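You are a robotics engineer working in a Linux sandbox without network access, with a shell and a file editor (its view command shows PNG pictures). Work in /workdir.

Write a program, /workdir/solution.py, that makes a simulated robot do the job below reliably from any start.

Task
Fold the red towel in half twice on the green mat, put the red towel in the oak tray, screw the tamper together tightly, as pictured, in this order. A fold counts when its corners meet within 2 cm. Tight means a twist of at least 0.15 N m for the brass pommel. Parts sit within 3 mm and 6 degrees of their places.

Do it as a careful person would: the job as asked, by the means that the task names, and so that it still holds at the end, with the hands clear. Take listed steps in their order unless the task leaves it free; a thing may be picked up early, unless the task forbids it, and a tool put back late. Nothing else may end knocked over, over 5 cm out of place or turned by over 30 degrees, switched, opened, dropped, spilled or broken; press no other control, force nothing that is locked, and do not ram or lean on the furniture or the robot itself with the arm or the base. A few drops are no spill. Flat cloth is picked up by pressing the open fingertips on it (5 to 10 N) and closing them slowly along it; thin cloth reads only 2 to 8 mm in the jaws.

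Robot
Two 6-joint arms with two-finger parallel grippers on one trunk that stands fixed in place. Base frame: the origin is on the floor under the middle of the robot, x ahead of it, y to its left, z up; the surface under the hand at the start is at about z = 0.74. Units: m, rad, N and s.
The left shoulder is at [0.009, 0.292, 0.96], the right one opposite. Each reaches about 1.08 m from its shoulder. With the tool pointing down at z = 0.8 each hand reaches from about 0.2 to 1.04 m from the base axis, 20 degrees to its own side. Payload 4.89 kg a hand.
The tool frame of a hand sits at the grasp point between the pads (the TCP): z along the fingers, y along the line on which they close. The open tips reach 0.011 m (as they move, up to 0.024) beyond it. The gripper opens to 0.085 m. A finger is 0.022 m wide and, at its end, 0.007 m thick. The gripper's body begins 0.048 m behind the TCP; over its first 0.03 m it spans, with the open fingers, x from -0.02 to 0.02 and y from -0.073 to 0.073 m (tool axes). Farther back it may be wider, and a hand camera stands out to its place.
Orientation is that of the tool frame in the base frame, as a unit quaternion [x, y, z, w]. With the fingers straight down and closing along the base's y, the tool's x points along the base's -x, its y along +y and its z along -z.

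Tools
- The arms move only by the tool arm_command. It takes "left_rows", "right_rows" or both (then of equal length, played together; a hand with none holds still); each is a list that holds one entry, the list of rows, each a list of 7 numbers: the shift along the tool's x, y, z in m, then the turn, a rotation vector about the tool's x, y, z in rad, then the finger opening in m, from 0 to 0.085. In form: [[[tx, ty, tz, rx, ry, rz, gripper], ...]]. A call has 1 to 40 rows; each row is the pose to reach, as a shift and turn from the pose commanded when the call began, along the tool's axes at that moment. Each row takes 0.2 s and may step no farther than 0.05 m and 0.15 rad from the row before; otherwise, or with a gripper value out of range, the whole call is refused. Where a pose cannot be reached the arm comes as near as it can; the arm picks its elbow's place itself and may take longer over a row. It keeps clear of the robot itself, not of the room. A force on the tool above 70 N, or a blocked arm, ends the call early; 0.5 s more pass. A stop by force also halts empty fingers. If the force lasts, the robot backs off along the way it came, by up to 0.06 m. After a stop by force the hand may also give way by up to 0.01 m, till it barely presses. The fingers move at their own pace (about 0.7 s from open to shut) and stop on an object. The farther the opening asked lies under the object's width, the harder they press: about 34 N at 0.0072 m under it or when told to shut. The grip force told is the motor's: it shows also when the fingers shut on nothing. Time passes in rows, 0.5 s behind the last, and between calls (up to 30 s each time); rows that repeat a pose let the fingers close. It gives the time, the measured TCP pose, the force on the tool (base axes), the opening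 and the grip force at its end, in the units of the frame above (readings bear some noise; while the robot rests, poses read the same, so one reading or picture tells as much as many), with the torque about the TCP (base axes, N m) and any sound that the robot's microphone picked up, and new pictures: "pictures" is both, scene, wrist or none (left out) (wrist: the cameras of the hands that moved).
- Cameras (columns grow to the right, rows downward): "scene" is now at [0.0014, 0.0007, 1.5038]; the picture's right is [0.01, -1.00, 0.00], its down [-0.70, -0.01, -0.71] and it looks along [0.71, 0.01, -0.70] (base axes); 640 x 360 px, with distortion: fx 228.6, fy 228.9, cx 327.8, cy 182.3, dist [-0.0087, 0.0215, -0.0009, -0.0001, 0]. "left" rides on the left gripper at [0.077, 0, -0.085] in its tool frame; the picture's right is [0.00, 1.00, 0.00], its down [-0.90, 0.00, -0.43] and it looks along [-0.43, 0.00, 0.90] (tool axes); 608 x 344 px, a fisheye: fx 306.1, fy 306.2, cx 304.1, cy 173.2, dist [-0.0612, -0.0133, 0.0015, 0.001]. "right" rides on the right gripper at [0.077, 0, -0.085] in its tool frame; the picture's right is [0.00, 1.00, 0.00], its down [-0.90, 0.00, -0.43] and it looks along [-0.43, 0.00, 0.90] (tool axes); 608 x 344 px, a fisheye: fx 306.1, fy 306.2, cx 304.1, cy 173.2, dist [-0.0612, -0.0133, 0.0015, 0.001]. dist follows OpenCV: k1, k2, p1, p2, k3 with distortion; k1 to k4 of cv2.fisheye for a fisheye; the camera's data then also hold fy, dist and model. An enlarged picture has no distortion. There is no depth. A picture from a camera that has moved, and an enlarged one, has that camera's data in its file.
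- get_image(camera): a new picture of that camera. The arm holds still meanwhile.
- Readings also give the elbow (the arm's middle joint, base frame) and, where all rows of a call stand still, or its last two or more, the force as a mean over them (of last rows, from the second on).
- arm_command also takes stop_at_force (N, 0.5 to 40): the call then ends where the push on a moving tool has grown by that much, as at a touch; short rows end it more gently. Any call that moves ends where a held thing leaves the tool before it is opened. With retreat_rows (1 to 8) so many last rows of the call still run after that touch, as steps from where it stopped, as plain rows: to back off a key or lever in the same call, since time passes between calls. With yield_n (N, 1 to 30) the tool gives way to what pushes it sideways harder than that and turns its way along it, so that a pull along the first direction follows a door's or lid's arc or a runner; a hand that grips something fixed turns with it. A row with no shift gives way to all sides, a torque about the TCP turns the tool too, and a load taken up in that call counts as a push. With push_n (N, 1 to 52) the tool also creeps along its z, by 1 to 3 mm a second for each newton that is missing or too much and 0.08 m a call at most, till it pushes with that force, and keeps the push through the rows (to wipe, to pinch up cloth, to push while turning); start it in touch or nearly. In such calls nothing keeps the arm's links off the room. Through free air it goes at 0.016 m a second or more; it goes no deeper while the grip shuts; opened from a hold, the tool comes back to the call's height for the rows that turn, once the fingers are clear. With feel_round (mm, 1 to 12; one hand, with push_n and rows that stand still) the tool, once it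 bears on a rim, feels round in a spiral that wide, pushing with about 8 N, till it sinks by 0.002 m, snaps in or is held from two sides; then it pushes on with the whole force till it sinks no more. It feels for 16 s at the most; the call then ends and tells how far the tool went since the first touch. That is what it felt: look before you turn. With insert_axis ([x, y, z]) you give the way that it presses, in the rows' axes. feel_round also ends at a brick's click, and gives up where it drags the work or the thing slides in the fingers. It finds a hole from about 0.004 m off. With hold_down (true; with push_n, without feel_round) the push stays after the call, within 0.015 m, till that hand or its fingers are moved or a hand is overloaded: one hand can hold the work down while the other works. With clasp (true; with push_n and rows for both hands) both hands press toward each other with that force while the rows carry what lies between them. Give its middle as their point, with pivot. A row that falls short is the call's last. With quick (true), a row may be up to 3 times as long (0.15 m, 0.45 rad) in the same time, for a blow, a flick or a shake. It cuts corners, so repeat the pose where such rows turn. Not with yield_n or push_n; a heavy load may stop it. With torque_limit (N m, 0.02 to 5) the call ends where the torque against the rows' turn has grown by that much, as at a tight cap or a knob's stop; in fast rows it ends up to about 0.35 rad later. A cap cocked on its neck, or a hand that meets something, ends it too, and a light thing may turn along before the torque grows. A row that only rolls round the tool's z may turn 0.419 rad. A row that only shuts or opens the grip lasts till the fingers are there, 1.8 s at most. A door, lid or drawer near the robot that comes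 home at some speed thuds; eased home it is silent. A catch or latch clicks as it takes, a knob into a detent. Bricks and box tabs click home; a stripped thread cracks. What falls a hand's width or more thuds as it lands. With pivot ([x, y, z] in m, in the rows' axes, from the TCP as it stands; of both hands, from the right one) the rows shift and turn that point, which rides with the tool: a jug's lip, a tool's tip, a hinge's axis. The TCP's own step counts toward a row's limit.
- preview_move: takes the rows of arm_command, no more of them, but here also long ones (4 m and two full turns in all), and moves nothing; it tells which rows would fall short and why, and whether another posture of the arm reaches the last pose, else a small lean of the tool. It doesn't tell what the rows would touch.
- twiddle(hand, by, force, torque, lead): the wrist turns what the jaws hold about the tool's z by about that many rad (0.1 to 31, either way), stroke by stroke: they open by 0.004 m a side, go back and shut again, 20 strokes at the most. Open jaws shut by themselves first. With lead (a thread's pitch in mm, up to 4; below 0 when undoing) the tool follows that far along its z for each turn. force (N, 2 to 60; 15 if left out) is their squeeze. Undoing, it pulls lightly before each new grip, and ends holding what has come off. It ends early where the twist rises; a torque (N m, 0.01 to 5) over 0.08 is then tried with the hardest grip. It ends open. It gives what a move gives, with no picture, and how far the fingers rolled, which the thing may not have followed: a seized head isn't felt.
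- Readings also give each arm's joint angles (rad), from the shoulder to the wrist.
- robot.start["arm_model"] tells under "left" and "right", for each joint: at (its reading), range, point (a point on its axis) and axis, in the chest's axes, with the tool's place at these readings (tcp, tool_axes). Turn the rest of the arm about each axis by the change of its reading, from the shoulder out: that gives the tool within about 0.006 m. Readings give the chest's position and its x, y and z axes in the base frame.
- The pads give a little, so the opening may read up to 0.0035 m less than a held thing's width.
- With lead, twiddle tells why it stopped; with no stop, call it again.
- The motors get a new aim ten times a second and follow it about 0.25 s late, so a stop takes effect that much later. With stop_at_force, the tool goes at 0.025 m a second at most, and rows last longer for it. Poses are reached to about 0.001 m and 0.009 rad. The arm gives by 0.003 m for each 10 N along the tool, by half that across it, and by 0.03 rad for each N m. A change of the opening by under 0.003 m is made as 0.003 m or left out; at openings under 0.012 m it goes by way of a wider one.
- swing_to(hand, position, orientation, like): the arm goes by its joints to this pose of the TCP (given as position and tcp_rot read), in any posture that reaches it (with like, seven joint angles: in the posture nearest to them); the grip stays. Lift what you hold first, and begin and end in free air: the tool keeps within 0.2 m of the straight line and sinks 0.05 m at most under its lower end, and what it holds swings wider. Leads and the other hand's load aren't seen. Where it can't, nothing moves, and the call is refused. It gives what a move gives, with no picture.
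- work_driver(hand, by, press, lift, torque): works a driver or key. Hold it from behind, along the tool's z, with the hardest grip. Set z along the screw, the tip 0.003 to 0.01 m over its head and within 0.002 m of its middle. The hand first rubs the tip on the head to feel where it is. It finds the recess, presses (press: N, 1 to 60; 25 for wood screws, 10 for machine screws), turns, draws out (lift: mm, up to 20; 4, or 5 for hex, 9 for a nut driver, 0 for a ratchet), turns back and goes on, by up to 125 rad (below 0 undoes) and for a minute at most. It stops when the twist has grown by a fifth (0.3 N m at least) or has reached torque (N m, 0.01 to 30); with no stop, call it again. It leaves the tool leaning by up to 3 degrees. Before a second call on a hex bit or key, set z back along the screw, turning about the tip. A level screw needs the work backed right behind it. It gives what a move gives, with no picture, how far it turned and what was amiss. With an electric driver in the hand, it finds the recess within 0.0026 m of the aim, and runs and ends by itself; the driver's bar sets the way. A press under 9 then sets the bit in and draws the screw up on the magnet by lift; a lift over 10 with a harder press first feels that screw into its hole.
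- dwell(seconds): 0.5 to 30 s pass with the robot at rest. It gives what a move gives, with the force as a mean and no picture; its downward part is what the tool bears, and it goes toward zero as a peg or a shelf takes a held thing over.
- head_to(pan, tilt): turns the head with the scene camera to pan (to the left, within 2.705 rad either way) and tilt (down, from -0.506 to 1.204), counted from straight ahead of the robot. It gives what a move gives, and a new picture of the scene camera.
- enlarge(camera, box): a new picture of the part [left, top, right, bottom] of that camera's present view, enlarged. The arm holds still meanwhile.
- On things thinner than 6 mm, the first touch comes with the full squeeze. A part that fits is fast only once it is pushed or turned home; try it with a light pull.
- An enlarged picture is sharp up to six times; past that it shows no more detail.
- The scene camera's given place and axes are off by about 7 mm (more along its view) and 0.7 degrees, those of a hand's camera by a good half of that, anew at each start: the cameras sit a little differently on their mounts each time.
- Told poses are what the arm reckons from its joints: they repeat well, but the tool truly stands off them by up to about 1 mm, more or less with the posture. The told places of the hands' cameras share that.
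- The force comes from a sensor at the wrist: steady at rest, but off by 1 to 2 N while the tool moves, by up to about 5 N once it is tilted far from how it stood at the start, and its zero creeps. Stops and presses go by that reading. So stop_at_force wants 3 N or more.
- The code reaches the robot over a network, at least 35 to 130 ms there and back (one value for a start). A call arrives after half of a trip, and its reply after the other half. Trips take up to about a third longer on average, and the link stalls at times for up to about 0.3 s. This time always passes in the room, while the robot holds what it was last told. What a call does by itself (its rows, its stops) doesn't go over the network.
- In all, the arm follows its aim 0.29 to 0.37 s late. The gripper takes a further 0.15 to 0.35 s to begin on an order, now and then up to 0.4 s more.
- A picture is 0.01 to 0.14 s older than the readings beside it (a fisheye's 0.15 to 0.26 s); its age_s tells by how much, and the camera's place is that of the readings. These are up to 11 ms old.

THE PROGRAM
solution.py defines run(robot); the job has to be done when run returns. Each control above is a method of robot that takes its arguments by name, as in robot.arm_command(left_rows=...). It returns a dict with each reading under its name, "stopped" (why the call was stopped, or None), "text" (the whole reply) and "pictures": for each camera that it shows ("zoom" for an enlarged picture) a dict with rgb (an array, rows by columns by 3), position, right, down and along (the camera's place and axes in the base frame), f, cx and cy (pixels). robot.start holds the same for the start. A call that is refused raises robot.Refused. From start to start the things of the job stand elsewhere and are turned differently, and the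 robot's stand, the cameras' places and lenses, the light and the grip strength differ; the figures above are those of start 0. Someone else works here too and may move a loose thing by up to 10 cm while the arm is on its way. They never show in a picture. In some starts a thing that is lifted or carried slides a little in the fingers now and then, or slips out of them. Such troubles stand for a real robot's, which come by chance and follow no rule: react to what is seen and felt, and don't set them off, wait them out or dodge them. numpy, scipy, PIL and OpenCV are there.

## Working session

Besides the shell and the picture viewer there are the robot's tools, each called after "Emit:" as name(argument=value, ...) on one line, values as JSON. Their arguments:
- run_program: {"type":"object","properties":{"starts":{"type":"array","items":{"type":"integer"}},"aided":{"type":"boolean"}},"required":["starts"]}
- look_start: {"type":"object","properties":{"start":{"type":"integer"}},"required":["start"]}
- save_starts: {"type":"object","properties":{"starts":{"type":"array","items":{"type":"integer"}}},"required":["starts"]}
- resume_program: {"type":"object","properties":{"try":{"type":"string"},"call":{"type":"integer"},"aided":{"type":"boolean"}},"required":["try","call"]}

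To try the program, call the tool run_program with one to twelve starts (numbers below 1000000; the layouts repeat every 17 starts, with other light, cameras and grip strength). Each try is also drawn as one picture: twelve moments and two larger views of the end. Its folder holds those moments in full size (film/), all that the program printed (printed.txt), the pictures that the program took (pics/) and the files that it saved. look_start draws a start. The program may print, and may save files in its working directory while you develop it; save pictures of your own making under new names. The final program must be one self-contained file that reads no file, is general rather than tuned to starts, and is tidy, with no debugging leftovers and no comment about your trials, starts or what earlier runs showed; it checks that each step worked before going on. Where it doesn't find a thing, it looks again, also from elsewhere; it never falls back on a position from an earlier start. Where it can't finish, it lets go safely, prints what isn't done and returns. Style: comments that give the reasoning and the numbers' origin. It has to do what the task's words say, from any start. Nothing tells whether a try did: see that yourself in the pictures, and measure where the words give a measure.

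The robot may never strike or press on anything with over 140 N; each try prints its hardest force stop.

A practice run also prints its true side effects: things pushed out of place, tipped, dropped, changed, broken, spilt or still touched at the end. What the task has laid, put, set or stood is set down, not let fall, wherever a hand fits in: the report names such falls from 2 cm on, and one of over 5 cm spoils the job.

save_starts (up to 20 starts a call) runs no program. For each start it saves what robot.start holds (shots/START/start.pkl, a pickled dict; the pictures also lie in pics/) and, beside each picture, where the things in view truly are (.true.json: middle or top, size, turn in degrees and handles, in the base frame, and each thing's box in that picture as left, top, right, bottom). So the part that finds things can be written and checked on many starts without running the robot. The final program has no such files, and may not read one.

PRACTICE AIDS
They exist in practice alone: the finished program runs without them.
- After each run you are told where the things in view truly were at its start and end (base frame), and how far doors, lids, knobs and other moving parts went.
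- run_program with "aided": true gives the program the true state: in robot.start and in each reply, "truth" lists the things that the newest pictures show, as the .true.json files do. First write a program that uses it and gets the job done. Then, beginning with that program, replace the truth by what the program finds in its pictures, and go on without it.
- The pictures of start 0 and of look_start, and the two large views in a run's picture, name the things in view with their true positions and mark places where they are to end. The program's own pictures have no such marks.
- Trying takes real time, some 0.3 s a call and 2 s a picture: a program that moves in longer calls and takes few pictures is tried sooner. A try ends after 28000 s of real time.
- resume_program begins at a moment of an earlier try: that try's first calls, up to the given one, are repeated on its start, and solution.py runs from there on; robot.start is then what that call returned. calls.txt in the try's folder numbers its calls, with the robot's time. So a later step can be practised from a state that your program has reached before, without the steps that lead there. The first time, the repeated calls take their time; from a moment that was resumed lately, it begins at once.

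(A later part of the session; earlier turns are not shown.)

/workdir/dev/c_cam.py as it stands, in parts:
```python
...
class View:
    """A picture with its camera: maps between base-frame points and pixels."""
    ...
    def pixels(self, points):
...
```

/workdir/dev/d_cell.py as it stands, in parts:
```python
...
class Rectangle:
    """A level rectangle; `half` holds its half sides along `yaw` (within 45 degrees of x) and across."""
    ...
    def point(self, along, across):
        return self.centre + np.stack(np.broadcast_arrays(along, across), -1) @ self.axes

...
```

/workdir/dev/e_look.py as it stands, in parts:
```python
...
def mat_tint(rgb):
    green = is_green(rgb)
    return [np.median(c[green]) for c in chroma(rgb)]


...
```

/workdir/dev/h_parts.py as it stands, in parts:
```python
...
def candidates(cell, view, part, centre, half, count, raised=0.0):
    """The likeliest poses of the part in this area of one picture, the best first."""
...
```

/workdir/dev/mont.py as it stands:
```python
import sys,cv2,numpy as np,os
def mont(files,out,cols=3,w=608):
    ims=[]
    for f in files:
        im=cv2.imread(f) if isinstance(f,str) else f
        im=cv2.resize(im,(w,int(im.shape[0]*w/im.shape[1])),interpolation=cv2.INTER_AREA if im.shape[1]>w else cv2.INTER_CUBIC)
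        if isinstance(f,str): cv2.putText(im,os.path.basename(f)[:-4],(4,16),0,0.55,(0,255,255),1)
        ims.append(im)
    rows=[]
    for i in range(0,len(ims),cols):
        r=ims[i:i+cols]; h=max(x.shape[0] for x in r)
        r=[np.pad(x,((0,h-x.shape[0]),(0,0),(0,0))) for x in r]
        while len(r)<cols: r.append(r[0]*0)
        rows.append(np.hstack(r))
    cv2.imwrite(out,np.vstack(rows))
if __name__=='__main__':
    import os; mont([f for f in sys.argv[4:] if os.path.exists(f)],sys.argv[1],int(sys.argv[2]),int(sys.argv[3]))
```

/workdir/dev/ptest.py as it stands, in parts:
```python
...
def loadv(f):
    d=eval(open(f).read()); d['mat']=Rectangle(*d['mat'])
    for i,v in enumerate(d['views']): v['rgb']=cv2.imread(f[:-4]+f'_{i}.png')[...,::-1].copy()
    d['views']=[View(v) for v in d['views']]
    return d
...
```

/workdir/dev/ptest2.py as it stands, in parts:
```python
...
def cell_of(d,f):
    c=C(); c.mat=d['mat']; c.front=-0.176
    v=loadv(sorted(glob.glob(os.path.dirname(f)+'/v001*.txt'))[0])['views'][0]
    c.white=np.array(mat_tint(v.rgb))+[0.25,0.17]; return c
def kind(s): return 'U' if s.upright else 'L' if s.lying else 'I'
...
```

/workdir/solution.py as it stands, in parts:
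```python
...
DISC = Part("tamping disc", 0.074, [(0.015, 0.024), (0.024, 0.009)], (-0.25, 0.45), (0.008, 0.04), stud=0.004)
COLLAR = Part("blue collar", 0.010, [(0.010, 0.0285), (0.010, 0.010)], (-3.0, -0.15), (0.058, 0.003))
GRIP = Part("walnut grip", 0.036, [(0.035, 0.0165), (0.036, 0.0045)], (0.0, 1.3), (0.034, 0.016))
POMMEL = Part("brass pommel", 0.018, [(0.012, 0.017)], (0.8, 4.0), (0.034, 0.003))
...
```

```bash
cd /workdir/dev; cat h_parts.py i_tamper.py
```

```text
# ---------------------------------------------------------------------------- seeing the tamper's parts

class Part:
    """A turned part. Its sizes, given in mm, were measured in close pictures and with the jaws.
    pieces: convex pieces from the foot up, each a list of (height, radius).
    bores: radius of the dark hole in its foot and in its top.
    colour: ranges of ln(R/G) and ln(B/G), less those of the white table.
    hold: the height at which it is gripped."""

    def __init__(self, name, pieces, bores, colour, hold):
        self.name, self.colour, self.hold = name, colour, hold / 1000
        self.pieces, self.bores = [np.array(p) / 1000 for p in pieces], np.array(bores) / 1000
        self.profile = np.vstack(self.pieces)
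        self.height, self.radius = self.profile.max(0)
        self.width = 2 * np.interp(self.hold, *self.profile.T)

    def coloured(self, rgb, white):
        return np.all([(low < c - w) & (c - w < high) for c, w, (low, high) in zip(chroma(rgb), white, self.colour)], 0)

    def axes(self):
        """The ways it can come to rest: upright, on its head, or lying on its longest side."""
        if len(self.pieces) > 1 or self.height < self.radius:
            return [UP]
        rise = np.diff(self.profile, axis=0)
        rise = heading(rise[rise[:, 0].argmax()])
        return [UP, -UP] + [at(bearing(a) * np.cos(rise), np.sin(rise)) for a in np.arange(0, 6.28, np.pi / 12)]


DISC = Part("tamping disc", [[(0, 24.5), (14.5, 24.5)], [(15, 9), (24, 9)], [(24, 4), (74, 4)]], (0, 0), ((-0.15, 0.15), (-0.2, 0.25)), 55)
COLLAR = Part("blue collar", [[(0, 29), (9, 29), (10, 28)]], (10, 10), ((-3, -0.14), (0.04, 3)), 5)
GRIP = Part("walnut grip", [[(0, 12.5), (23.5, 17), (34.5, 17), (36, 15)]], (4.5, 4.5), ((0.05, 0.8), (-0.6, 0.15)), 29)
POMMEL = Part("brass pommel", [[(0, 16.5), (1, 17), (14, 17), (16.5, 12), (18, 3)]], (4.5, 0), ((0.17, 0.6), (-4, -0.55)), 7)


class Sight:
    """A part at rest on the level `floor`; `point` is where its axis passes between the jaws."""

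    def __init__(self, part, xy, floor, axis=UP, score=0.0):
        self.part, self.floor, self.axis, self.score = part, floor, axis, score
        heights, radii = part.profile.T
        lowest = ((heights - part.hold) * axis[2] - radii * np.hypot(*axis[:2])).min()
        self.point, self.upright, self.lying = at(xy, floor - lowest), axis[2] > 0.9, abs(axis[2]) < 0.5

    def drawing(self, origin, z, res):
        """The part as a camera at `origin` sees it against the level z, centred on `point`:
        1 and 2 for the sides and faces that it turns to the camera, 3 for its bore."""
        across = unit(np.cross(self.axis, [0.3, 1, 0]))
        turn = np.linspace(0, 2 * np.pi, 40)[:, None]
        circle = np.cos(turn) * across + np.sin(turn) * np.cross(self.axis, across)

        def cells(rings):
            points = np.vstack([self.point + (h - self.part.hold) * self.axis + r * circle for h, r in rings])
            flat = origin + (points - origin) * (z - origin[2]) / (points[:, 2:] - origin[2])
            return (self.point - flat)[:, 1::-1] / res

        size = int(np.abs(cells(self.part.profile)).max() + 0.009 / res)
        image = np.zeros((2 * size + 1,) * 2, np.uint8)

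        def fill(rings, label):
            cv2.fillConvexPoly(image, cv2.convexHull(((cells(rings) + size) * 16).astype(np.int32)), label, shift=4)

        along = (origin - self.point) @ self.axis + self.part.hold
        end = -1 if along > self.part.hold else 0
        for piece in self.part.pieces:
            fill(piece, 1)
            if not 0 < along < self.part.height and (self.part.bores[end] or len(self.part.pieces) > 1):
                fill([piece[end]], 2)
                if self.part.bores[end]:
                    fill([(piece[end, 0], self.part.bores[end])], 3)
        return image


def edge_field(channels, faint):
    """Each cell's edge as exp(2i * direction of its normal), fading where the slope is under `faint`.
    Shiny metal is now brighter, now darker than the table, so the sign is dropped."""
    smooth = cv2.GaussianBlur(channels.astype(np.float32), (0, 0), 0.8)
    slope = np.atleast_3d(cv2.Sobel(smooth, cv2.CV_32F, 1, 0) + 1j * cv2.Sobel(smooth, cv2.CV_32F, 0, 1)) / 8
    return (slope ** 2).mean(-1) / ((np.abs(slope) ** 2).mean(-1) + faint ** 2)


class Patch:
    """What one picture shows round a place, redrawn from above, to be compared with drawings of a part."""

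    def __init__(self, view, white, part, centre, half, res):
        self.view, self.part, self.plan = view, part, Plan(centre, np.asarray(half), TABLE + min(part.hold, 0.02), res)
        rgb = view.sample(self.plan.points)
        logs = np.log(rgb.astype(np.float32) + 12)
        self.light, self.colour = logs.mean(-1), part.coloured(rgb, white).astype(np.float32)
        self.edges = edge_field(logs, 15 * res)

    def blobs(self):
        """High where a patch of the part's size has its colour, or its round outline, and the rest has not."""
        radius = self.part.radius / self.plan.res
        steps = np.arange(-int(1.7 * radius), int(1.7 * radius) + 1)
        offsets = steps + 1j * steps[:, None]
        rho = np.abs(offsets) / radius

        def mean(image, zone, wave=1):
            return cv2.filter2D(np.ascontiguousarray(image), -1, (zone * wave / zone.sum()).astype(np.float32))

        inside = mean(self.colour, rho < 0.9)
        if self.part is not DISC:
            return inside - mean(self.colour, (rho > 1.35) & (rho < 1.7))
        rim, wave = np.abs(rho - 1) < 0.1, np.exp(2j * np.angle(offsets))
        return inside * (mean(self.edges.real, rim, wave.real) + mean(self.edges.imag, rim, wave.imag))

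    def likeness(self, sight, margin):
        """From 0 to about 1, for the part shifted by up to `margin` cells either way: the share of its
        edges that show, times how well its colour fills it, times whether its bore is dark."""
        labels = sight.drawing(self.view.origin, self.plan.z, self.plan.res)
        reach = len(labels) // 2 + margin

        def mean(image, weights, total=None):
            window = cv2.getRectSubPix(np.ascontiguousarray(image), (2 * reach + 1,) * 2, tuple(map(float, self.plan.to_cell(sight.point))))
            return cv2.matchTemplate(window, weights.astype(np.float32), cv2.TM_CCORR) / (total or weights.sum() + 1e-6)

        drawn = edge_field(np.array([0, 1, 2, 1])[labels], 0.3)
        score = np.maximum(sum(mean(f(self.edges), f(drawn), np.abs(drawn).sum()) for f in (np.real, np.imag)), 0)
        body, band = labels > 0, int(0.003 / self.plan.res)
        if self.part is DISC:
            return score * mean(self.colour, labels == 2)
        around = morph(body, cv2.MORPH_DILATE, 2 * band) & ~morph(body, cv2.MORPH_DILATE, band)
        score *= np.clip(0.4 + mean(self.colour, body & (labels < 3)) - mean(self.colour, around), 0, 1)
        if self.part is not COLLAR and (labels == 3).sum() > 0.25 * np.pi * (0.0045 / self.plan.res) ** 2:
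            score *= np.clip(0.5 + 1.2 * (mean(self.light, labels == 2) - mean(self.light, labels == 3)), 0.5, 1.15)
        return score


def fit(patches, sight, axes, reach):
    """The likeliest resting pose within `reach` of this one."""
    res, part, xy = patches[0].plan.res, sight.part, sight.point[:2]
    margin, best = int(reach / res), Sight(part, xy, sight.floor)
    for axis in axes:
        score = np.mean([patch.likeness(Sight(part, xy, sight.floor, axis), margin) for patch in patches], 0)
        if score.max() > best.score:
            peak = np.array(np.unravel_index(score.argmax(), score.shape))
            best = Sight(part, xy - (peak - margin) * res, sight.floor, axis, score.max())
    return best


def candidates(cell, view, part, centre, half, count, raised=0.0):
    """The likeliest poses of the part in this area of one picture, the best first."""
    mat, white = cell.mat, cell.white
    wide = Patch(view, white, part, centre, half, 0.002)
    blobs = wide.blobs() * (mat.local(wide.plan.xy)[..., 0] > cell.front)
    peaks = np.flatnonzero((blobs == ndimage.maximum_filter(blobs, 11)) & (blobs > 0.08))
    sights = []
    for xy in wide.plan.xy.reshape(-1, 2)[peaks[np.argsort(-blobs.flat[peaks])[:count]]]:
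        sight = Sight(part, xy, raised + (MAT if mat.depth(xy) > 0 else TABLE))
        sights.append(fit([Patch(view, white, part, xy, [0.11 if part is DISC else 0.07] * 2, 0.001)], sight, part.axes(), 0.016))
    return sorted(sights, key=lambda sight: -sight.score)


# ---------------------------------------------------------------------------- assembling the tamper

LEAD = 0.00125      # an M8 thread
TIGHT = 0.25        # N m: the 0.15 asked for, with room for the torque reading's noise of 0.03


def grip_pose(part, foot, yaw=0.0, nod=0.0, lift=0.0, gap=None):
    """The pose that holds the part with its foot at this point. A nodding finger reaches lowest
    with one edge, so it is that side of its tip that goes to the part's axis."""
    rot, side = down(yaw, nod), min(0.007, 0.03 * nod)
    height = part.low + lift + (0.011 - side) * np.sin(nod)
    return foot + height * UP - rot.apply([side, 0, finger_reach(part.width)]), rot, gap


def opening(part):
    return min(max(part.width + 0.018, 0.036), 0.085)


def grips(arms, part, hand="right"):
    """The pads give, so the jaws read up to 3.5 mm less than the part."""
    return -0.004 < arms.width(hand) - part.width < 0.002


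def shut_on(arms, part, hand="right", **options):
    arms.go(hand, gap=0, settle=4, **options)
    return grips(arms, part, hand)


def withdraw(arms, part, height=0.07, **options):
    arms.go("right", gap=opening(part), settle=2)
    return arms.go("right", arms.pos["right"] + height * UP, gap=0.085 if part.width > 0.03 else None, **options)


def lower(arms, pose, force=4):
    """Goes gently toward the pose until something is touched; tells how far short of it that was."""
    arms.go("right", *pose, step=0.004, stop_at_force=force)
    return arms.measured("right")[0][2] - pose[0][2]


def stance(cell, part, foot, clutter=None):
    """The yaw and nod for a grip: fingers clear of the neighbours, as upright as the reach allows."""
    model = cell.arms.model["right"]
    ahead = heading(foot[:2] - model.points[0][:2])
    choices = [(abs(turn) + 4 * nod + (30 * clutter(ahead + turn) if clutter else 0), ahead + turn, nod)
               for turn in np.arange(-1.6, 1.61, 0.2) for nod in np.arange(0, 0.9, 0.05)]
    for _, yaw, nod in sorted(choices):
        if all(model.reaches(*grip_pose(part, foot, yaw, nod, lift)[:2]) for lift in (0, 0.1)):
            return yaw, nod
    raise Trouble(f"the {part.name} is out of reach")


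def pick(cell, part, foot):
    """Looks again from right above the part, since it may have been moved, then grips it."""
    arms = cell.arms
    yaw, nod = stance(cell, part, foot)
    for _ in range(4):
        reply = arms.go("right", *grip_pose(part, foot, yaw, nod, 0.1, 0.085), settle=2, pictures="wrist")
        view = cell.view("right", reply["pictures"]["right"])
        before, foot = foot, locate(cell, [view], part, foot, 0.13)
        if foot is None:
            raise Mishap(f"the {part.name} is no longer where it was")
        if np.linalg.norm(foot - before) < 0.015:
            break
        yaw, nod = stance(cell, part, foot)
    yaw, nod = stance(cell, part, foot, clutter_round(cell, view, part, foot))
    arms.go("right", *grip_pose(part, foot, yaw, nod, part.height - part.low + 0.015, opening(part)), settle=1)
    if lower(arms, grip_pose(part, foot, yaw, nod)) > 0.003 or not shut_on(arms, part):
        withdraw(arms, part, 0.1)
        raise Mishap(f"the {part.name} was not gripped")
    ST(arms, 'picked', part)
    return foot, yaw, nod


def set_down(cell, part, spot, nod=0.0):
    """Carries the part to a spot on the mat, high enough to clear the other loose parts."""
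    arms = cell.arms
    above = grip_pose(part, spot, 0, nod, 0.05)
    arms.follow({"right": (at(arms.pos["right"], max(above[0][2], arms.pos["right"][2])), None, None)}, {"right": above}, step=0.03)
    ST(arms, 'carried', part)
    if grips(arms, part) or arms.width("right") > 0.004:
        lower(arms, grip_pose(part, spot, 0, nod, -0.008))
    withdraw(arms, part)


def centre(cell, part, foot):
    """Two grips at right angles push a round part to a place known to a few tenths of a millimetre.
    Keeps the second grip, and returns the part's foot and where the TCP stands from its axis."""
    arms, normals, places = cell.arms, [], []
    arms.go("right", *grip_pose(part, foot, np.pi / 2, 0, part.height - part.low + 0.015, opening(part)))
    if lower(arms, grip_pose(part, foot, np.pi / 2)) > 0.003:
        withdraw(arms, part)
        raise Mishap(f"the fingers met something beside the {part.name}")
    for yaw in (np.pi / 2, 0):
        arms.go("right", gap=opening(part), settle=2)
        arms.go("right", *grip_pose(part, foot, yaw), settle=2)
        if not shut_on(arms, part):
            withdraw(arms, part)
            raise Mishap(f"the {part.name} was not gripped")
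        position, rot = arms.measured("right")
        normals.append(rot.apply([0, 1, 0])[:2])
        places.append(normals[-1] @ position[:2])
    axis = np.linalg.solve(normals, places)
    ST(arms, 'centred', part)
    return at(axis, foot[2]), at(position[:2] - axis, 0)


def put_on(cell, part, offset, stud, seat):
    """Lowers the held part over the stud until its foot stands `seat` above the disc's foot."""
    arms = cell.arms
    clear = DISC.height + 0.022
    arms.follow({"right": (at(arms.pos["right"], grip_pose(part, stud, lift=clear)[0][2]), None, None)},
                {"right": grip_pose(part, stud + offset, lift=clear)}, step=0.03, settle=2, pictures="wrist")
    ST(arms, 'over', part, DISC)
    if not grips(arms, part):
        raise Mishap(f"the {part.name} slipped in the fingers")
    arms.go("right", *grip_pose(part, stud + offset, lift=DISC.height + 0.005), step=0.01, settle=2)
    miss = at((stud + offset - arms.measured("right")[0])[:2], 0)
    short = lower(arms, grip_pose(part, stud + offset + miss, lift=seat - 0.006)) - 0.006
    ST(arms, f'in {short*1000:.1f} miss {np.round(miss*1000,1)}', part, DISC)
    return abs(short) < 0.003


def roll(arms, angle, gap, advance=0.0, **options):
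    """Turns the right hand about its own axis, clockwise from above for a positive angle."""
    position, rot = arms.pos["right"], arms.rot["right"]
    shares = np.linspace(0, 1, int(abs(angle) / 0.35) + 2)[1:]
    rows = [[0, 0, k * advance, 0, 0, k * angle, gap] for k in np.r_[shares, 1]]
    arms.pos["right"], arms.gap["right"] = position - advance * UP, gap
    arms.rot["right"] = rot * Rot.from_rotvec([0, 0, angle])
    return arms.take_reply(arms.robot.arm_command(right_rows=[rows], **options))


def run_down(cell, foot):
    """The pommel needs 3.2 turns to reach the grip. A push of 5 N keeps the disc from turning along
    until then; what is turned beyond that only takes the whole tamper round."""
    arms, stroke = cell.arms, 4.4
    arms.go("right", gap=0.046, settle=2)
    roll(arms, -stroke / 2, 0.046)
    for done in np.arange(5) * stroke * LEAD / (2 * np.pi):
        arms.go("right", grip_pose(POMMEL, foot - done * UP, lift=0.001)[0], settle=1)
        if not shut_on(arms, POMMEL):
            raise Mishap("the pommel is not on the stud")
        reply = roll(arms, stroke, 0, push_n=5, torque_limit=0.12, pictures='wrist')
        ST(arms, 'rolled', POMMEL, DISC)
        foot = at(arms.pos["right"], foot[2])
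        arms.go("right", gap=0.046, settle=2)
        if reply["stopped"]:
            break
        if done < 3.5 * stroke * LEAD / (2 * np.pi):
            roll(arms, -stroke, 0.046)
    return foot[:2]


def tighten(cell, axis):
    """The left hand holds the collar from the side. Once the pommel clamps the stack, that holds the disc."""
    arms = cell.arms
    yaw = heading(axis - arms.model["left"].points[0][:2])
    rot = pitched(yaw, 0.8, 0)       # the flattest pitch that keeps the camera off the mat

    def beside(back, lift, gap):
        edge = at(axis + (0.01 - back) * bearing(yaw), MAT + 0.008 + lift)
        return {"left": (edge - rot.apply([0.011, 0, finger_reach(COLLAR.width)]), rot, gap)}

    arms.go("right", grip_pose(POMMEL, at(axis, MAT + 0.062))[0], down(yaw + np.pi), 0.046)
    arms.follow(beside(0.12, 0.12, 0.085), beside(0.06, 0.02, 0.085))
    arms.follow(beside(0, 0, 0.085), step=0.01, settle=2)
    tight = False
    if shut_on(arms, COLLAR, "left"):
        for _ in range(2):
            reply = arms.take_reply(cell.robot.twiddle(hand="right", by=8, force=25, torque=TIGHT, lead=LEAD * 1000))
            LOG(reply['text'].split('\n')[-1])
            tight = "rose to the torque" in reply["text"]
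            if tight:
                break
    arms.follow({"left": (None, None, 0.085), "right": (None, None, 0.06)}, settle=3)
    arms.follow(beside(0.06, 0.02, 0.085), beside(0.14, 0.14, 0.085), step=0.02)
    arms.go("right", arms.pos["right"] + 0.05 * UP, pictures='wrist')
    ST(arms, 'tightened', POMMEL, DISC, COLLAR)
    return tight


def top_height(cell, axis):
    """Feels for the top of the tamper with the shut fingertips."""
    arms = cell.arms
    arms.go("right", at(axis, MAT + 0.095 + TIP), down(), 0, settle=3)
    height = 0.07 + lower(arms, (at(axis, MAT + 0.07 + TIP), down(), 0), 3)
    arms.go("right", at(axis, MAT + 0.18), gap=0.085, settle=2, pictures='wrist')
    return height
```

```bash
cd /workdir/dev; cat ptest.py ptest2.py tools.py x_common.txt exp9_lib.txt exp9.txt; ls ../runs | tail -30; ls ../runs/044_start102
```

```text
exec(open('/workdir/dev/tools.py').read())
PARTS={p.name:p for p in (DISC,COLLAR,GRIP,POMMEL)}
def loadv(f):
    d=eval(open(f).read()); d['mat']=Rectangle(*d['mat'])
    for i,v in enumerate(d['views']): v['rgb']=cv2.imread(f[:-4]+f'_{i}.png')[...,::-1].copy()
    d['views']=[View(v) for v in d['views']]
    return d
if __name__=='__main__':
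    rows={p:[] for p in PARTS}; 
    for f in sorted(glob.glob('/workdir/runs/044*/v*.txt')):
        d=loadv(f)
        for v in d['views']:
            w=white_of(v.rgb); C=chroma(v.rgb)
            for n,t in d['truth'].items():
                p=PARTS[n]
                if not t or t['tilt']>5 or t['foot_top_z'][0]>0.745: continue
                if 'near' in f and n[-4:].strip() not in f: continue
                c=np.array(t['centre']); z=t['foot_top_z'][0]
                h,r={DISC:(0.015,0.017),COLLAR:(0.01,0.02),GRIP:(0.036,0.01),POMMEL:(0.016,0.011)}[p]
                pts=at(c,z+h)+r*np.array([at(bearing(a),0) for a in np.arange(0,6.28,0.3)])
                uv=v.pixels(pts)
                if uv.min()<5 or uv[:,0].max()>560 or uv[:,1].max()>220: continue
                rows[n].append([np.median(v.sample(pts[None],c_)[0])-w_ for c_,w_ in zip(C,w)]+list(w))
    for n,r in rows.items(): print(n,len(r),np.round(np.percentile(np.array(r),[0,5,50,95,100],axis=0).T,2).tolist())
    for f in sorted(glob.glob('/workdir/runs/044*/v001*.txt')):
        d=loadv(f); v=d['views'][0]; w=white_of(v.rgb); C=chroma(v.rgb)
        pts=np.array([at(d['mat'].point(a,-0.352),TABLE) for a in np.arange(-0.12,0.1,0.01)])
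        print(np.round([np.median(v.sample(pts[None],c_)[0])-w_ for c_,w_ in zip(C,w)],2),np.round(np.array(mat_tint(v.rgb))-w,2),end=' | ')
exec(open('/workdir/dev/ptest.py').read().split("if __name__")[0])
import time
class C: pass
def cell_of(d,f):
    c=C(); c.mat=d['mat']; c.front=-0.176
    v=loadv(sorted(glob.glob(os.path.dirname(f)+'/v001*.txt'))[0])['views'][0]
    c.white=np.array(mat_tint(v.rgb))+[0.25,0.17]; return c
def kind(s): return 'U' if s.upright else 'L' if s.lying else 'I'
if __name__=='__main__':
  t0=time.time()
  for f in sorted(glob.glob('/workdir/runs/044*/v001*.txt')):
    d=loadv(f); cell=cell_of(d,f); out=[]
    for n,t in d['truth'].items():
        o=n[-4:]
        for v in d['views']:
            ss=candidates(cell,v,PARTS[n],cell.mat.point(0.1,-0.15),np.array([0.3,0.38]),6)
            e=[np.linalg.norm(s.point[:2]-t['centre'][:2]) for s in ss]
            good=[(s,x) for s,x in zip(ss,e) if x<0.012]; bad=[s for s,x in zip(ss,e) if x>0.025]
            o+=' '+(f'{kind(good[0][0])}{good[0][0].score:.2f}' if good else '  -  ')+'/'+(f'{bad[0].score:.2f}' if bad else '  - ')
        out.append(o)
    print(f[-22:-19],' | '.join(out))
  print(time.time()-t0)
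import json,glob,sys,re,pickle,os
def LOG(*a): print(*[np.round(x,4).tolist() if isinstance(x,(np.ndarray,float,np.floating)) else x for x in a])
def SAVE(*a): pass
def TW(*a): pass
def TRUE(*a): pass
exec(''.join(open(f).read() for f in sorted(glob.glob('/workdir/dev/[a-y]_*.py'))))
sys.path.insert(0,'/workdir/dev')
from mont import mont
def loadpic(f):
    d=json.load(open(f[:-3]+'json')); d['rgb']=cv2.imread(f)[...,::-1].copy(); return d
import os
def claim():
    for i in range(1000):
        try:
            os.mkdir(f'/workdir/dev/claims/{i}'); return i
        except FileExistsError: pass
        except Exception as e:
            LOG('claim failed',e); return 0
def resumed(robot,run):
    cell=Cell(robot); cell.mat=Rectangle(run[0],[0.15,0.215],run[1]); cell.front=-0.176
    cell.mount={'left':np.array(run[2])/1000,'right':np.array(run[3])/1000}
    return cell
R7_3=([0.746,-0.096],-0.002,[-5.555, -2.473, 0.869, 0.195, 1.807, -1.929],[3.814, 2.517, -5.103, -3.939, -2.375, 1.584])
def zoom(cell,p,tag):
    c=View(cell.robot.get_image(camera='scene')['pictures']['scene']).pixels(p)
    SAVE(tag,cell.robot.enlarge(camera='scene',box=[int(c[0]-40),int(c[1]-25),int(c[0]+40),int(c[1]+25)])['pictures']['zoom']['rgb'])
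def pat(cell,hand,xy,push=5):
    arms=cell.arms; p,R,_=tip_pose(arms,hand,at(xy,MAT+0.004),0)
    arms.follow({hand:(p+0.04*UP,R,0)},{hand:(p,R,0)},settle=1)
    arms.play({hand:[(p,R,0)]*4},push_n=push); TW(arms,'pat')
    arms.go(hand,p+0.04*UP,settle=3); TW(arms,'patted')
TN={DISC:'tamping disc',COLLAR:'blue levelling collar',GRIP:'walnut tamper grip',POMMEL:'brass pommel'}
def ST(arms,tag,*parts):
    if not arms.reply.get('pictures'): arms.go('right',pictures='wrist')
    r=arms.reply; TRUE(r,'x'); P=np.array(r['right_position']); seen={t['name'] for t in r.get('truth',[])}
    LOG(f"[{r['clock']:.0f}s/{_time.time()-_T0:.0f}]",tag,np.round(P*1000).astype(int).tolist(),'w',round(arms.width('right')*1000,1),'Fz',round(arms.force('right')[2],1),'Tz',r['right_torque'][2],
        *[x for p in parts for t in [_TRUTH.get(TN[p])] if t for x in (p.name[-6:]+('' if TN[p] in seen else '(old)'),np.round((np.array(t['centre'])-P)*1000).astype(int).tolist(),int(t['yaw']),'tilt',t['tilt'])],'STOP '+str(r['stopped'])[:120] if r['stopped'] and 'as much as was asked' not in r['stopped'] else '')
def dump(cell):
    arms=cell.arms; t=TRUE(arms.reply,'red towel'); p=np.array(t['centre']); tr=cell.mat.point(0,0.335)
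    arms.arrive({'left':arms.pose('left',at(p,0.9),np.pi/2*-1,0.085),'right':arms.pose('right',at(cell.mat.point(-0.1,-0.3),1.0),0,0.085)},pictures='wrist')
    p=np.array(TRUE(arms.reply,'red towel')['centre'])
    arms.go('left',*arms.pose('left',at(p,0.9),-np.pi/2,0.085)); arms.go('left',*arms.pose('left',at(p,0.77),-np.pi/2,0.085)); arms.go('left',gap=0,settle=4)
    arms.follow({'left':arms.pose('left',at(p,1.0),-np.pi/2,0)},{'left':arms.pose('left',at(tr,1.0),0,0)},{'left':arms.pose('left',at(tr,0.82),0,0)})
    arms.go('left',gap=0.06,settle=3); arms.go('left',*arms.pose('left',at(tr-[0.05,0],1.0),0,0.085),settle=1,pictures='wrist')
    LOG('towel',TRUE(arms.reply,'red towel')['centre'])
_K=[0]
def RECORD(cell,views,tag):
    TRUE(cell.arms.reply,'x'); _K[0]+=1
    with open(f'v{_K[0]:03d}_{tag}.txt','w') as f: f.write(repr(dict(mat=[cell.mat.centre.tolist(),cell.mat.half.tolist(),float(cell.mat.yaw)],truth={p.name:_TRUTH.get(n) for p,n in TN.items()},leaflet=_TRUTH.get('leaflet'),
        views=[dict(position=v.origin.tolist(),right=v.axes[0].tolist(),down=v.axes[1].tolist(),along=v.axes[2].tolist(),f=float(v.focal[0]),fy=float(v.focal[1]),cx=float(v.centre[0]),cy=float(v.centre[1]),dist=v.dist.tolist(),model='fisheye') for v in views])))
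    for i,v in enumerate(views): cv2.imwrite(f'v{_K[0]:03d}_{tag}_{i}.png',v.rgb[...,::-1])
def locate(cell,views,part,near,radius):
    RECORD(cell,views,part.name[-4:].strip()+('_over' if radius>0.2 else '_near'))
    xy=np.array(_TRUTH[TN[part]]['centre'][:2]); return at(xy,MAT if cell.mat.depth(xy)>0 else TABLE)
def clutter_round(*a): return None
def overview(cell):
    arms=cell.arms; views=[]
    for a,c,h in ((-0.12,-0.27,0.22),(0.07,-0.24,0.22)):
        r=arms.go('right',*arms.pose('right',at(cell.mat.point(a,c),TABLE+h),0,0.085),settle=2,pictures='wrist'); TRUE(r,'x')
        views.append(cell.view('right',r['pictures']['right']))
    return views
def look_at(cell,part,spot):
    r=cell.arms.go('right',*grip_pose(part,spot,0,0,0.1,0.085),settle=2,pictures='wrist')
    return locate(cell,[cell.view('right',r['pictures']['right'])],part,spot,0.13)
TN={DISC:'tamping disc',COLLAR:'blue levelling collar',GRIP:'walnut tamper grip',POMMEL:'brass pommel'}
def ST(arms,tag,*parts):
    if not arms.reply.get('pictures'): arms.go('right',pictures='wrist')
    r=arms.reply; TRUE(r,'x'); P=np.array(r['right_position']); seen={t['name'] for t in r.get('truth',[])}
    LOG(f"[{r['clock']:.0f}s/{_time.time()-_T0:.0f}]",tag,np.round(P*1000).astype(int).tolist(),'w',round(arms.width('right')*1000,1),'Fz',round(arms.force('right')[2],1),'Tz',r['right_torque'][2],
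        *[x for p in parts for t in [_TRUTH.get(TN[p])] if t for x in (p.name[-6:]+('' if TN[p] in seen else '(old)'),np.round((np.array(t['centre'])-P)*1000).astype(int).tolist(),int(t['yaw']),'tilt',t['tilt'])],'STOP '+str(r['stopped'])[:120] if r['stopped'] and 'as much as was asked' not in r['stopped'] else '')
def dump(cell):
    arms=cell.arms; t=TRUE(arms.reply,'red towel'); p=np.array(t['centre']); tr=cell.mat.point(0,0.335)
    arms.arrive({'left':arms.pose('left',at(p,0.9),np.pi/2*-1,0.085),'right':arms.pose('right',at(cell.mat.point(-0.1,-0.3),1.0),0,0.085)},pictures='wrist')
    p=np.array(TRUE(arms.reply,'red towel')['centre'])
    arms.go('left',*arms.pose('left',at(p,0.9),-np.pi/2,0.085)); arms.go('left',*arms.pose('left',at(p,0.77),-np.pi/2,0.085)); arms.go('left',gap=0,settle=4)
    arms.follow({'left':arms.pose('left',at(p,1.0),-np.pi/2,0)},{'left':arms.pose('left',at(tr,1.0),0,0)},{'left':arms.pose('left',at(tr,0.82),0,0)})
    arms.go('left',gap=0.06,settle=3); arms.go('left',*arms.pose('left',at(tr-[0.05,0],1.0),0,0.085),settle=1,pictures='wrist')
    LOG('towel',TRUE(arms.reply,'red towel')['centre'])
_K=[0]
def RECORD(cell,views,tag):
    TRUE(cell.arms.reply,'x'); _K[0]+=1
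    with open(f'v{_K[0]:03d}_{tag}.txt','w') as f: f.write(repr(dict(mat=[cell.mat.centre.tolist(),cell.mat.half.tolist(),float(cell.mat.yaw)],truth={p.name:_TRUTH.get(n) for p,n in TN.items()},leaflet=_TRUTH.get('leaflet'),
        views=[dict(position=v.origin.tolist(),right=v.axes[0].tolist(),down=v.axes[1].tolist(),along=v.axes[2].tolist(),f=float(v.focal[0]),fy=float(v.focal[1]),cx=float(v.centre[0]),cy=float(v.centre[1]),dist=v.dist.tolist(),model='fisheye') for v in views])))
    for i,v in enumerate(views): cv2.imwrite(f'v{_K[0]:03d}_{tag}_{i}.png',v.rgb[...,::-1])
def locate(cell,views,part,near,radius):
    RECORD(cell,views,part.name[-4:].strip()+('_over' if radius>0.2 else '_near'))
    xy=np.array(_TRUTH[TN[part]]['centre'][:2]); return at(xy,MAT if cell.mat.depth(xy)>0 else TABLE)
def clutter_round(*a): return None
def overview(cell):
    arms=cell.arms; views=[]
    for a,c,h in ((-0.12,-0.27,0.22),(0.07,-0.24,0.22)):
        r=arms.go('right',*arms.pose('right',at(cell.mat.point(a,c),TABLE+h),0,0.085),settle=2,pictures='wrist'); TRUE(r,'x')
        views.append(cell.view('right',r['pictures']['right']))
    return views
def look_at(cell,part,spot):
    r=cell.arms.go('right',*grip_pose(part,spot,0,0,0.1,0.085),settle=2,pictures='wrist')
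    return locate(cell,[cell.view('right',r['pictures']['right'])],part,spot,0.13)
def run(robot):
    cell=Cell(robot); arms=cell.arms; TRUE(robot.start,'x'); cell.survey(); dump(cell)
    site=at(cell.mat.point(-0.05,-0.02),MAT); stage=at(cell.mat.point(-0.05,-0.155),MAT)
    views=overview(cell); LOG('leaflet',_TRUTH.get('leaflet'))
    feet={p:locate(cell,views,p,None,1) if p is DISC else at(_TRUTH[TN[p]]['centre'],TABLE) for p in TN}
    try:
        for part,seat in ((DISC,0),(COLLAR,0.016),(GRIP,0.026),(POMMEL,0.066)):
            foot,yaw,nod=pick(cell,part,feet[part]); LOG('  ',part.name,'moved',np.linalg.norm(foot-feet[part]),'yaw',yaw,'nod',nod)
            set_down(cell,part,site if part is DISC else stage,nod)
            foot,off=centre(cell,part,look_at(cell,part,site if part is DISC else stage))
            if part is DISC: stud=foot
            elif not put_on(cell,part,off,stud,seat): LOG('NOT SEATED'); return
            if part is not POMMEL:
                withdraw(arms,part,0.08); look_at(cell,DISC if part is DISC else COLLAR,stud+(0 if part is DISC else 0.03*UP))
        axis=run_down(cell,stud+0.066*UP); tighten(cell,axis); LOG('top',top_height(cell,axis)*1000); ST(arms,'end',POMMEL,DISC)
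    except Trouble as t: LOG('TROUBLE',t)
027_start3
028_start3
029_start3
030_start3
031_start3
032_start3
033_start3
034_start3
035_start3
036_start3
037_start3
038_start3
039_start3
040_start3
041_start3
042_start3
043_start3
044_start102
044_start104
044_start106
044_start107
044_start108
044_start109
044_start111
044_start112
044_start113
044_start114
044_start117
044_start118
045_start3
calls.txt
film
film.png
log.txt
pics
printed.txt
solution.py
v001_disc_over.txt
v001_disc_over_0.png
v001_disc_over_1.png
v002_disc_near.txt
v002_disc_near_0.png
v003_disc_near.txt
v003_disc_near_0.png
v004_disc_near.txt
v004_disc_near_0.png
v005_llar_near.txt
v005_llar_near_0.png
v006_llar_near.txt
v006_llar_near_0.png
v007_llar_near.txt
v007_llar_near_0.png
v008_grip_near.txt
v008_grip_near_0.png
v009_grip_near.txt
v009_grip_near_0.png
v010_llar_near.txt
v010_llar_near_0.png
v011_mmel_near.txt
v011_mmel_near_0.png
v012_mmel_near.txt
v012_mmel_near_0.png
```

View /workdir/start0/pics/000_scene.png

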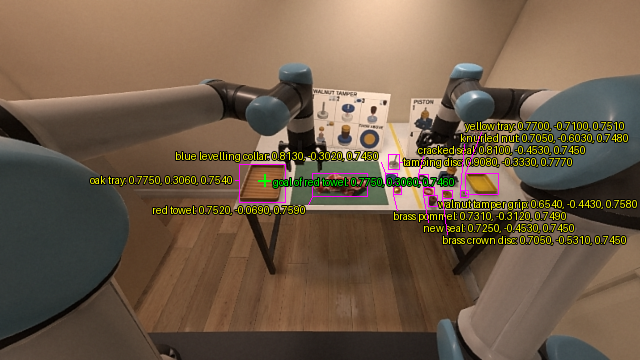

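```bash
cd /workdir; cat > dev/ptest3.py <<'EOF'
exec(open('/workdir/dev/ptest2.py').read().split("if __name__")[0])
ims=[]
for f in sorted(glob.glob('/workdir/runs/044*/v001*.txt'))[:6]:
    d=loadv(f); cell=cell_of(d,f)
    for v in d['views']:
        im=v.rgb.copy()
        for n,t in d['truth'].items():
            u=v.pixels(np.array(t['centre'])); cv2.circle(im,tuple(int(x) for x in u),3,(255,0,0),-1)
        ss=candidates(cell,v,POMMEL,cell.mat.point(0.1,-0.15),np.array([0.3,0.38]),6)
        for s in ss[:3]:
            u=v.pixels(s.point); cv2.putText(im,f'{kind(s)}{s.score:.2f}',tuple(int(x) for x in u),0,0.5,(255,0,255),2)
        print(f[-22:-19],np.round(d['truth']['brass pommel']['centre'],3),[(np.round(s.point[:2],3).tolist(),round(float(s.score),2)) for s in ss[:3]])
        ims.append(im)
cv2.imwrite('m.png',np.vstack([np.hstack(ims[i:i+2]) for i in range(0,8,2)])[...,::-1])
EOF
python3 dev/ptest3.py
```

```text
Traceback (most recent call last):
  File "/workdir/dev/ptest3.py", line 1, in <module>
    exec(open('/workdir/dev/ptest2.py').read().split("if __name__")[0])
    ~~~~^^^^^^^^^^^^^^^^^^^^^^^^^^^^^^^^^^^^^^^^^^^^^^^^^^^^^^^^^^^^^^^
  File "<string>", line 1
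    exec(open('/workdir/dev/ptest.py').read().split("
                                                    ^
SyntaxError: unterminated string literal (detected at line 1)
```

View /workdir/m.png

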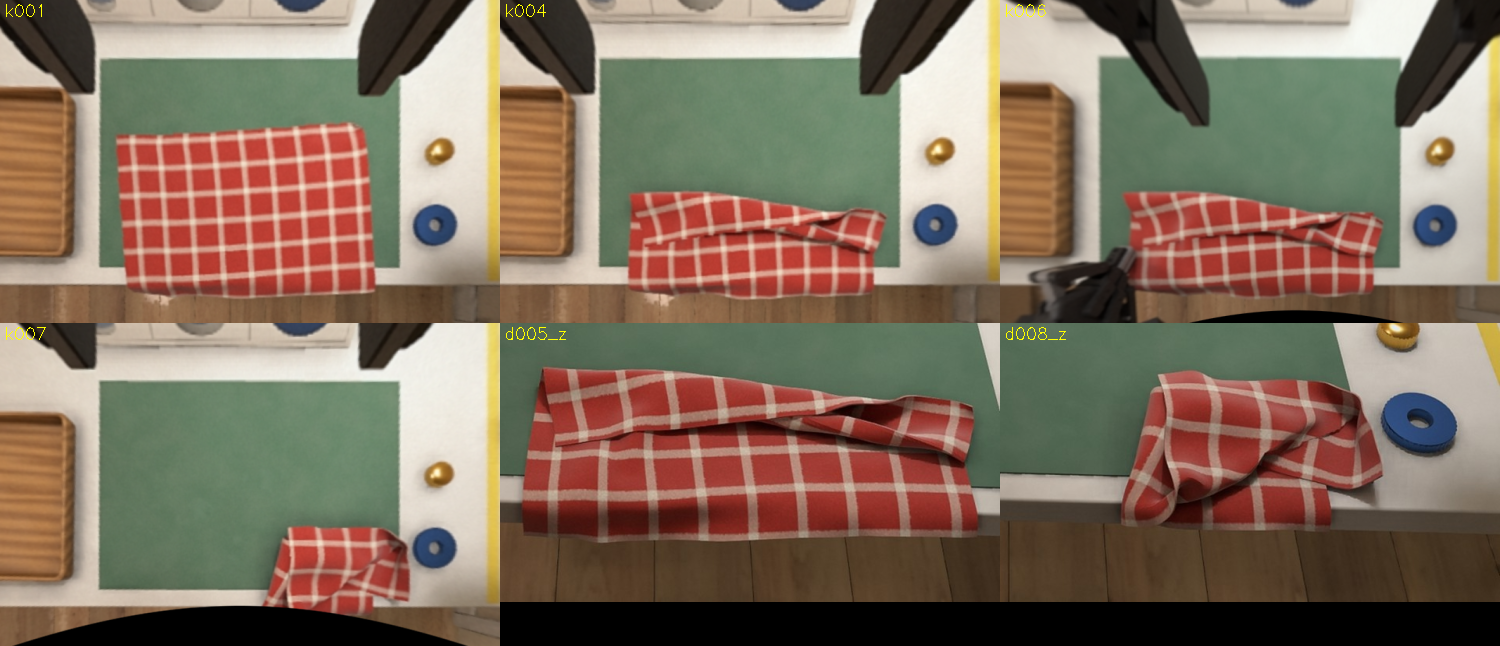

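```bash
cd /workdir; cat > dev/plib.py <<'EOF'
exec(open('/workdir/dev/tools.py').read())
import time
PARTS={p.name:p for p in (DISC,COLLAR,GRIP,POMMEL)}
def loadv(f):
    d=eval(open(f).read()); d['mat']=Rectangle(*d['mat'])
    for i,v in enumerate(d['views']): v['rgb']=cv2.imread(f[:-4]+f'_{i}.png')[...,::-1].copy()
    d['views']=[View(v) for v in d['views']]
    return d
class C: pass
def cell_of(d,f):
    c=C(); c.mat=d['mat']; c.front=-0.176
    v=loadv(sorted(glob.glob(os.path.dirname(f)+'/v001*.txt'))[0])['views'][0]
    c.white=np.array(mat_tint(v.rgb))+[0.25,0.17]; return c
def kind(s): return 'U' if s.upright else 'L' if s.lying else 'I'
EOF
sed -i "1s#.*#exec(open('/workdir/dev/plib.py').read())#" dev/ptest3.py; rm m.png; python3 dev/ptest3.py
```

```text
102 [ 0.731 -0.312  0.749] [([0.698, -0.521], 0.93), ([0.698, -0.521], 0.92), ([0.698, -0.521], 0.92)]
102 [ 0.731 -0.312  0.749] [([0.713, -0.52], 0.76), ([1.121, -0.188], 0.26), ([1.104, -0.23], 0.25)]
104 [ 0.784 -0.312  0.749] [([0.749, -0.472], 0.92), ([0.748, -0.472], 0.92), ([0.749, -0.473], 0.92)]
104 [ 0.784 -0.312  0.749] [([0.762, -0.47], 0.66), ([0.798, -0.312], 0.29), ([0.798, -0.312], 0.29)]
106 [ 0.728 -0.355  0.749] [([0.699, -0.523], 0.91), ([0.699, -0.523], 0.91), ([0.699, -0.523], 0.9)]
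106 [ 0.728 -0.355  0.749] [([0.712, -0.519], 0.66), ([1.151, -0.286], 0.24), ([1.147, -0.043], 0.2)]
107 [ 0.614 -0.304  0.749] [([0.647, -0.466], 0.93), ([0.647, -0.466], 0.93), ([0.647, -0.466], 0.93)]
107 [ 0.614 -0.304  0.749] [([0.666, -0.464], 0.71), ([0.666, -0.464], 0.71), ([0.666, -0.464], 0.71)]
108 [ 0.763 -0.333  0.749] [([0.751, -0.476], 0.93), ([0.751, -0.476], 0.92), ([0.751, -0.476], 0.92)]
108 [ 0.763 -0.333  0.749] [([1.222, 0.226], 0.68), ([1.222, 0.226], 0.68), ([1.111, -0.01], 0.61)]
109 [ 0.597 -0.343  0.749] [([0.649, -0.473], 0.94), ([0.649, -0.473], 0.94), ([0.649, -0.473], 0.93)]
109 [ 0.597 -0.343  0.749] [([0.666, -0.471], 0.74), ([1.12, 0.224], 0.63), ([1.038, 0.012], 0.57)]
```

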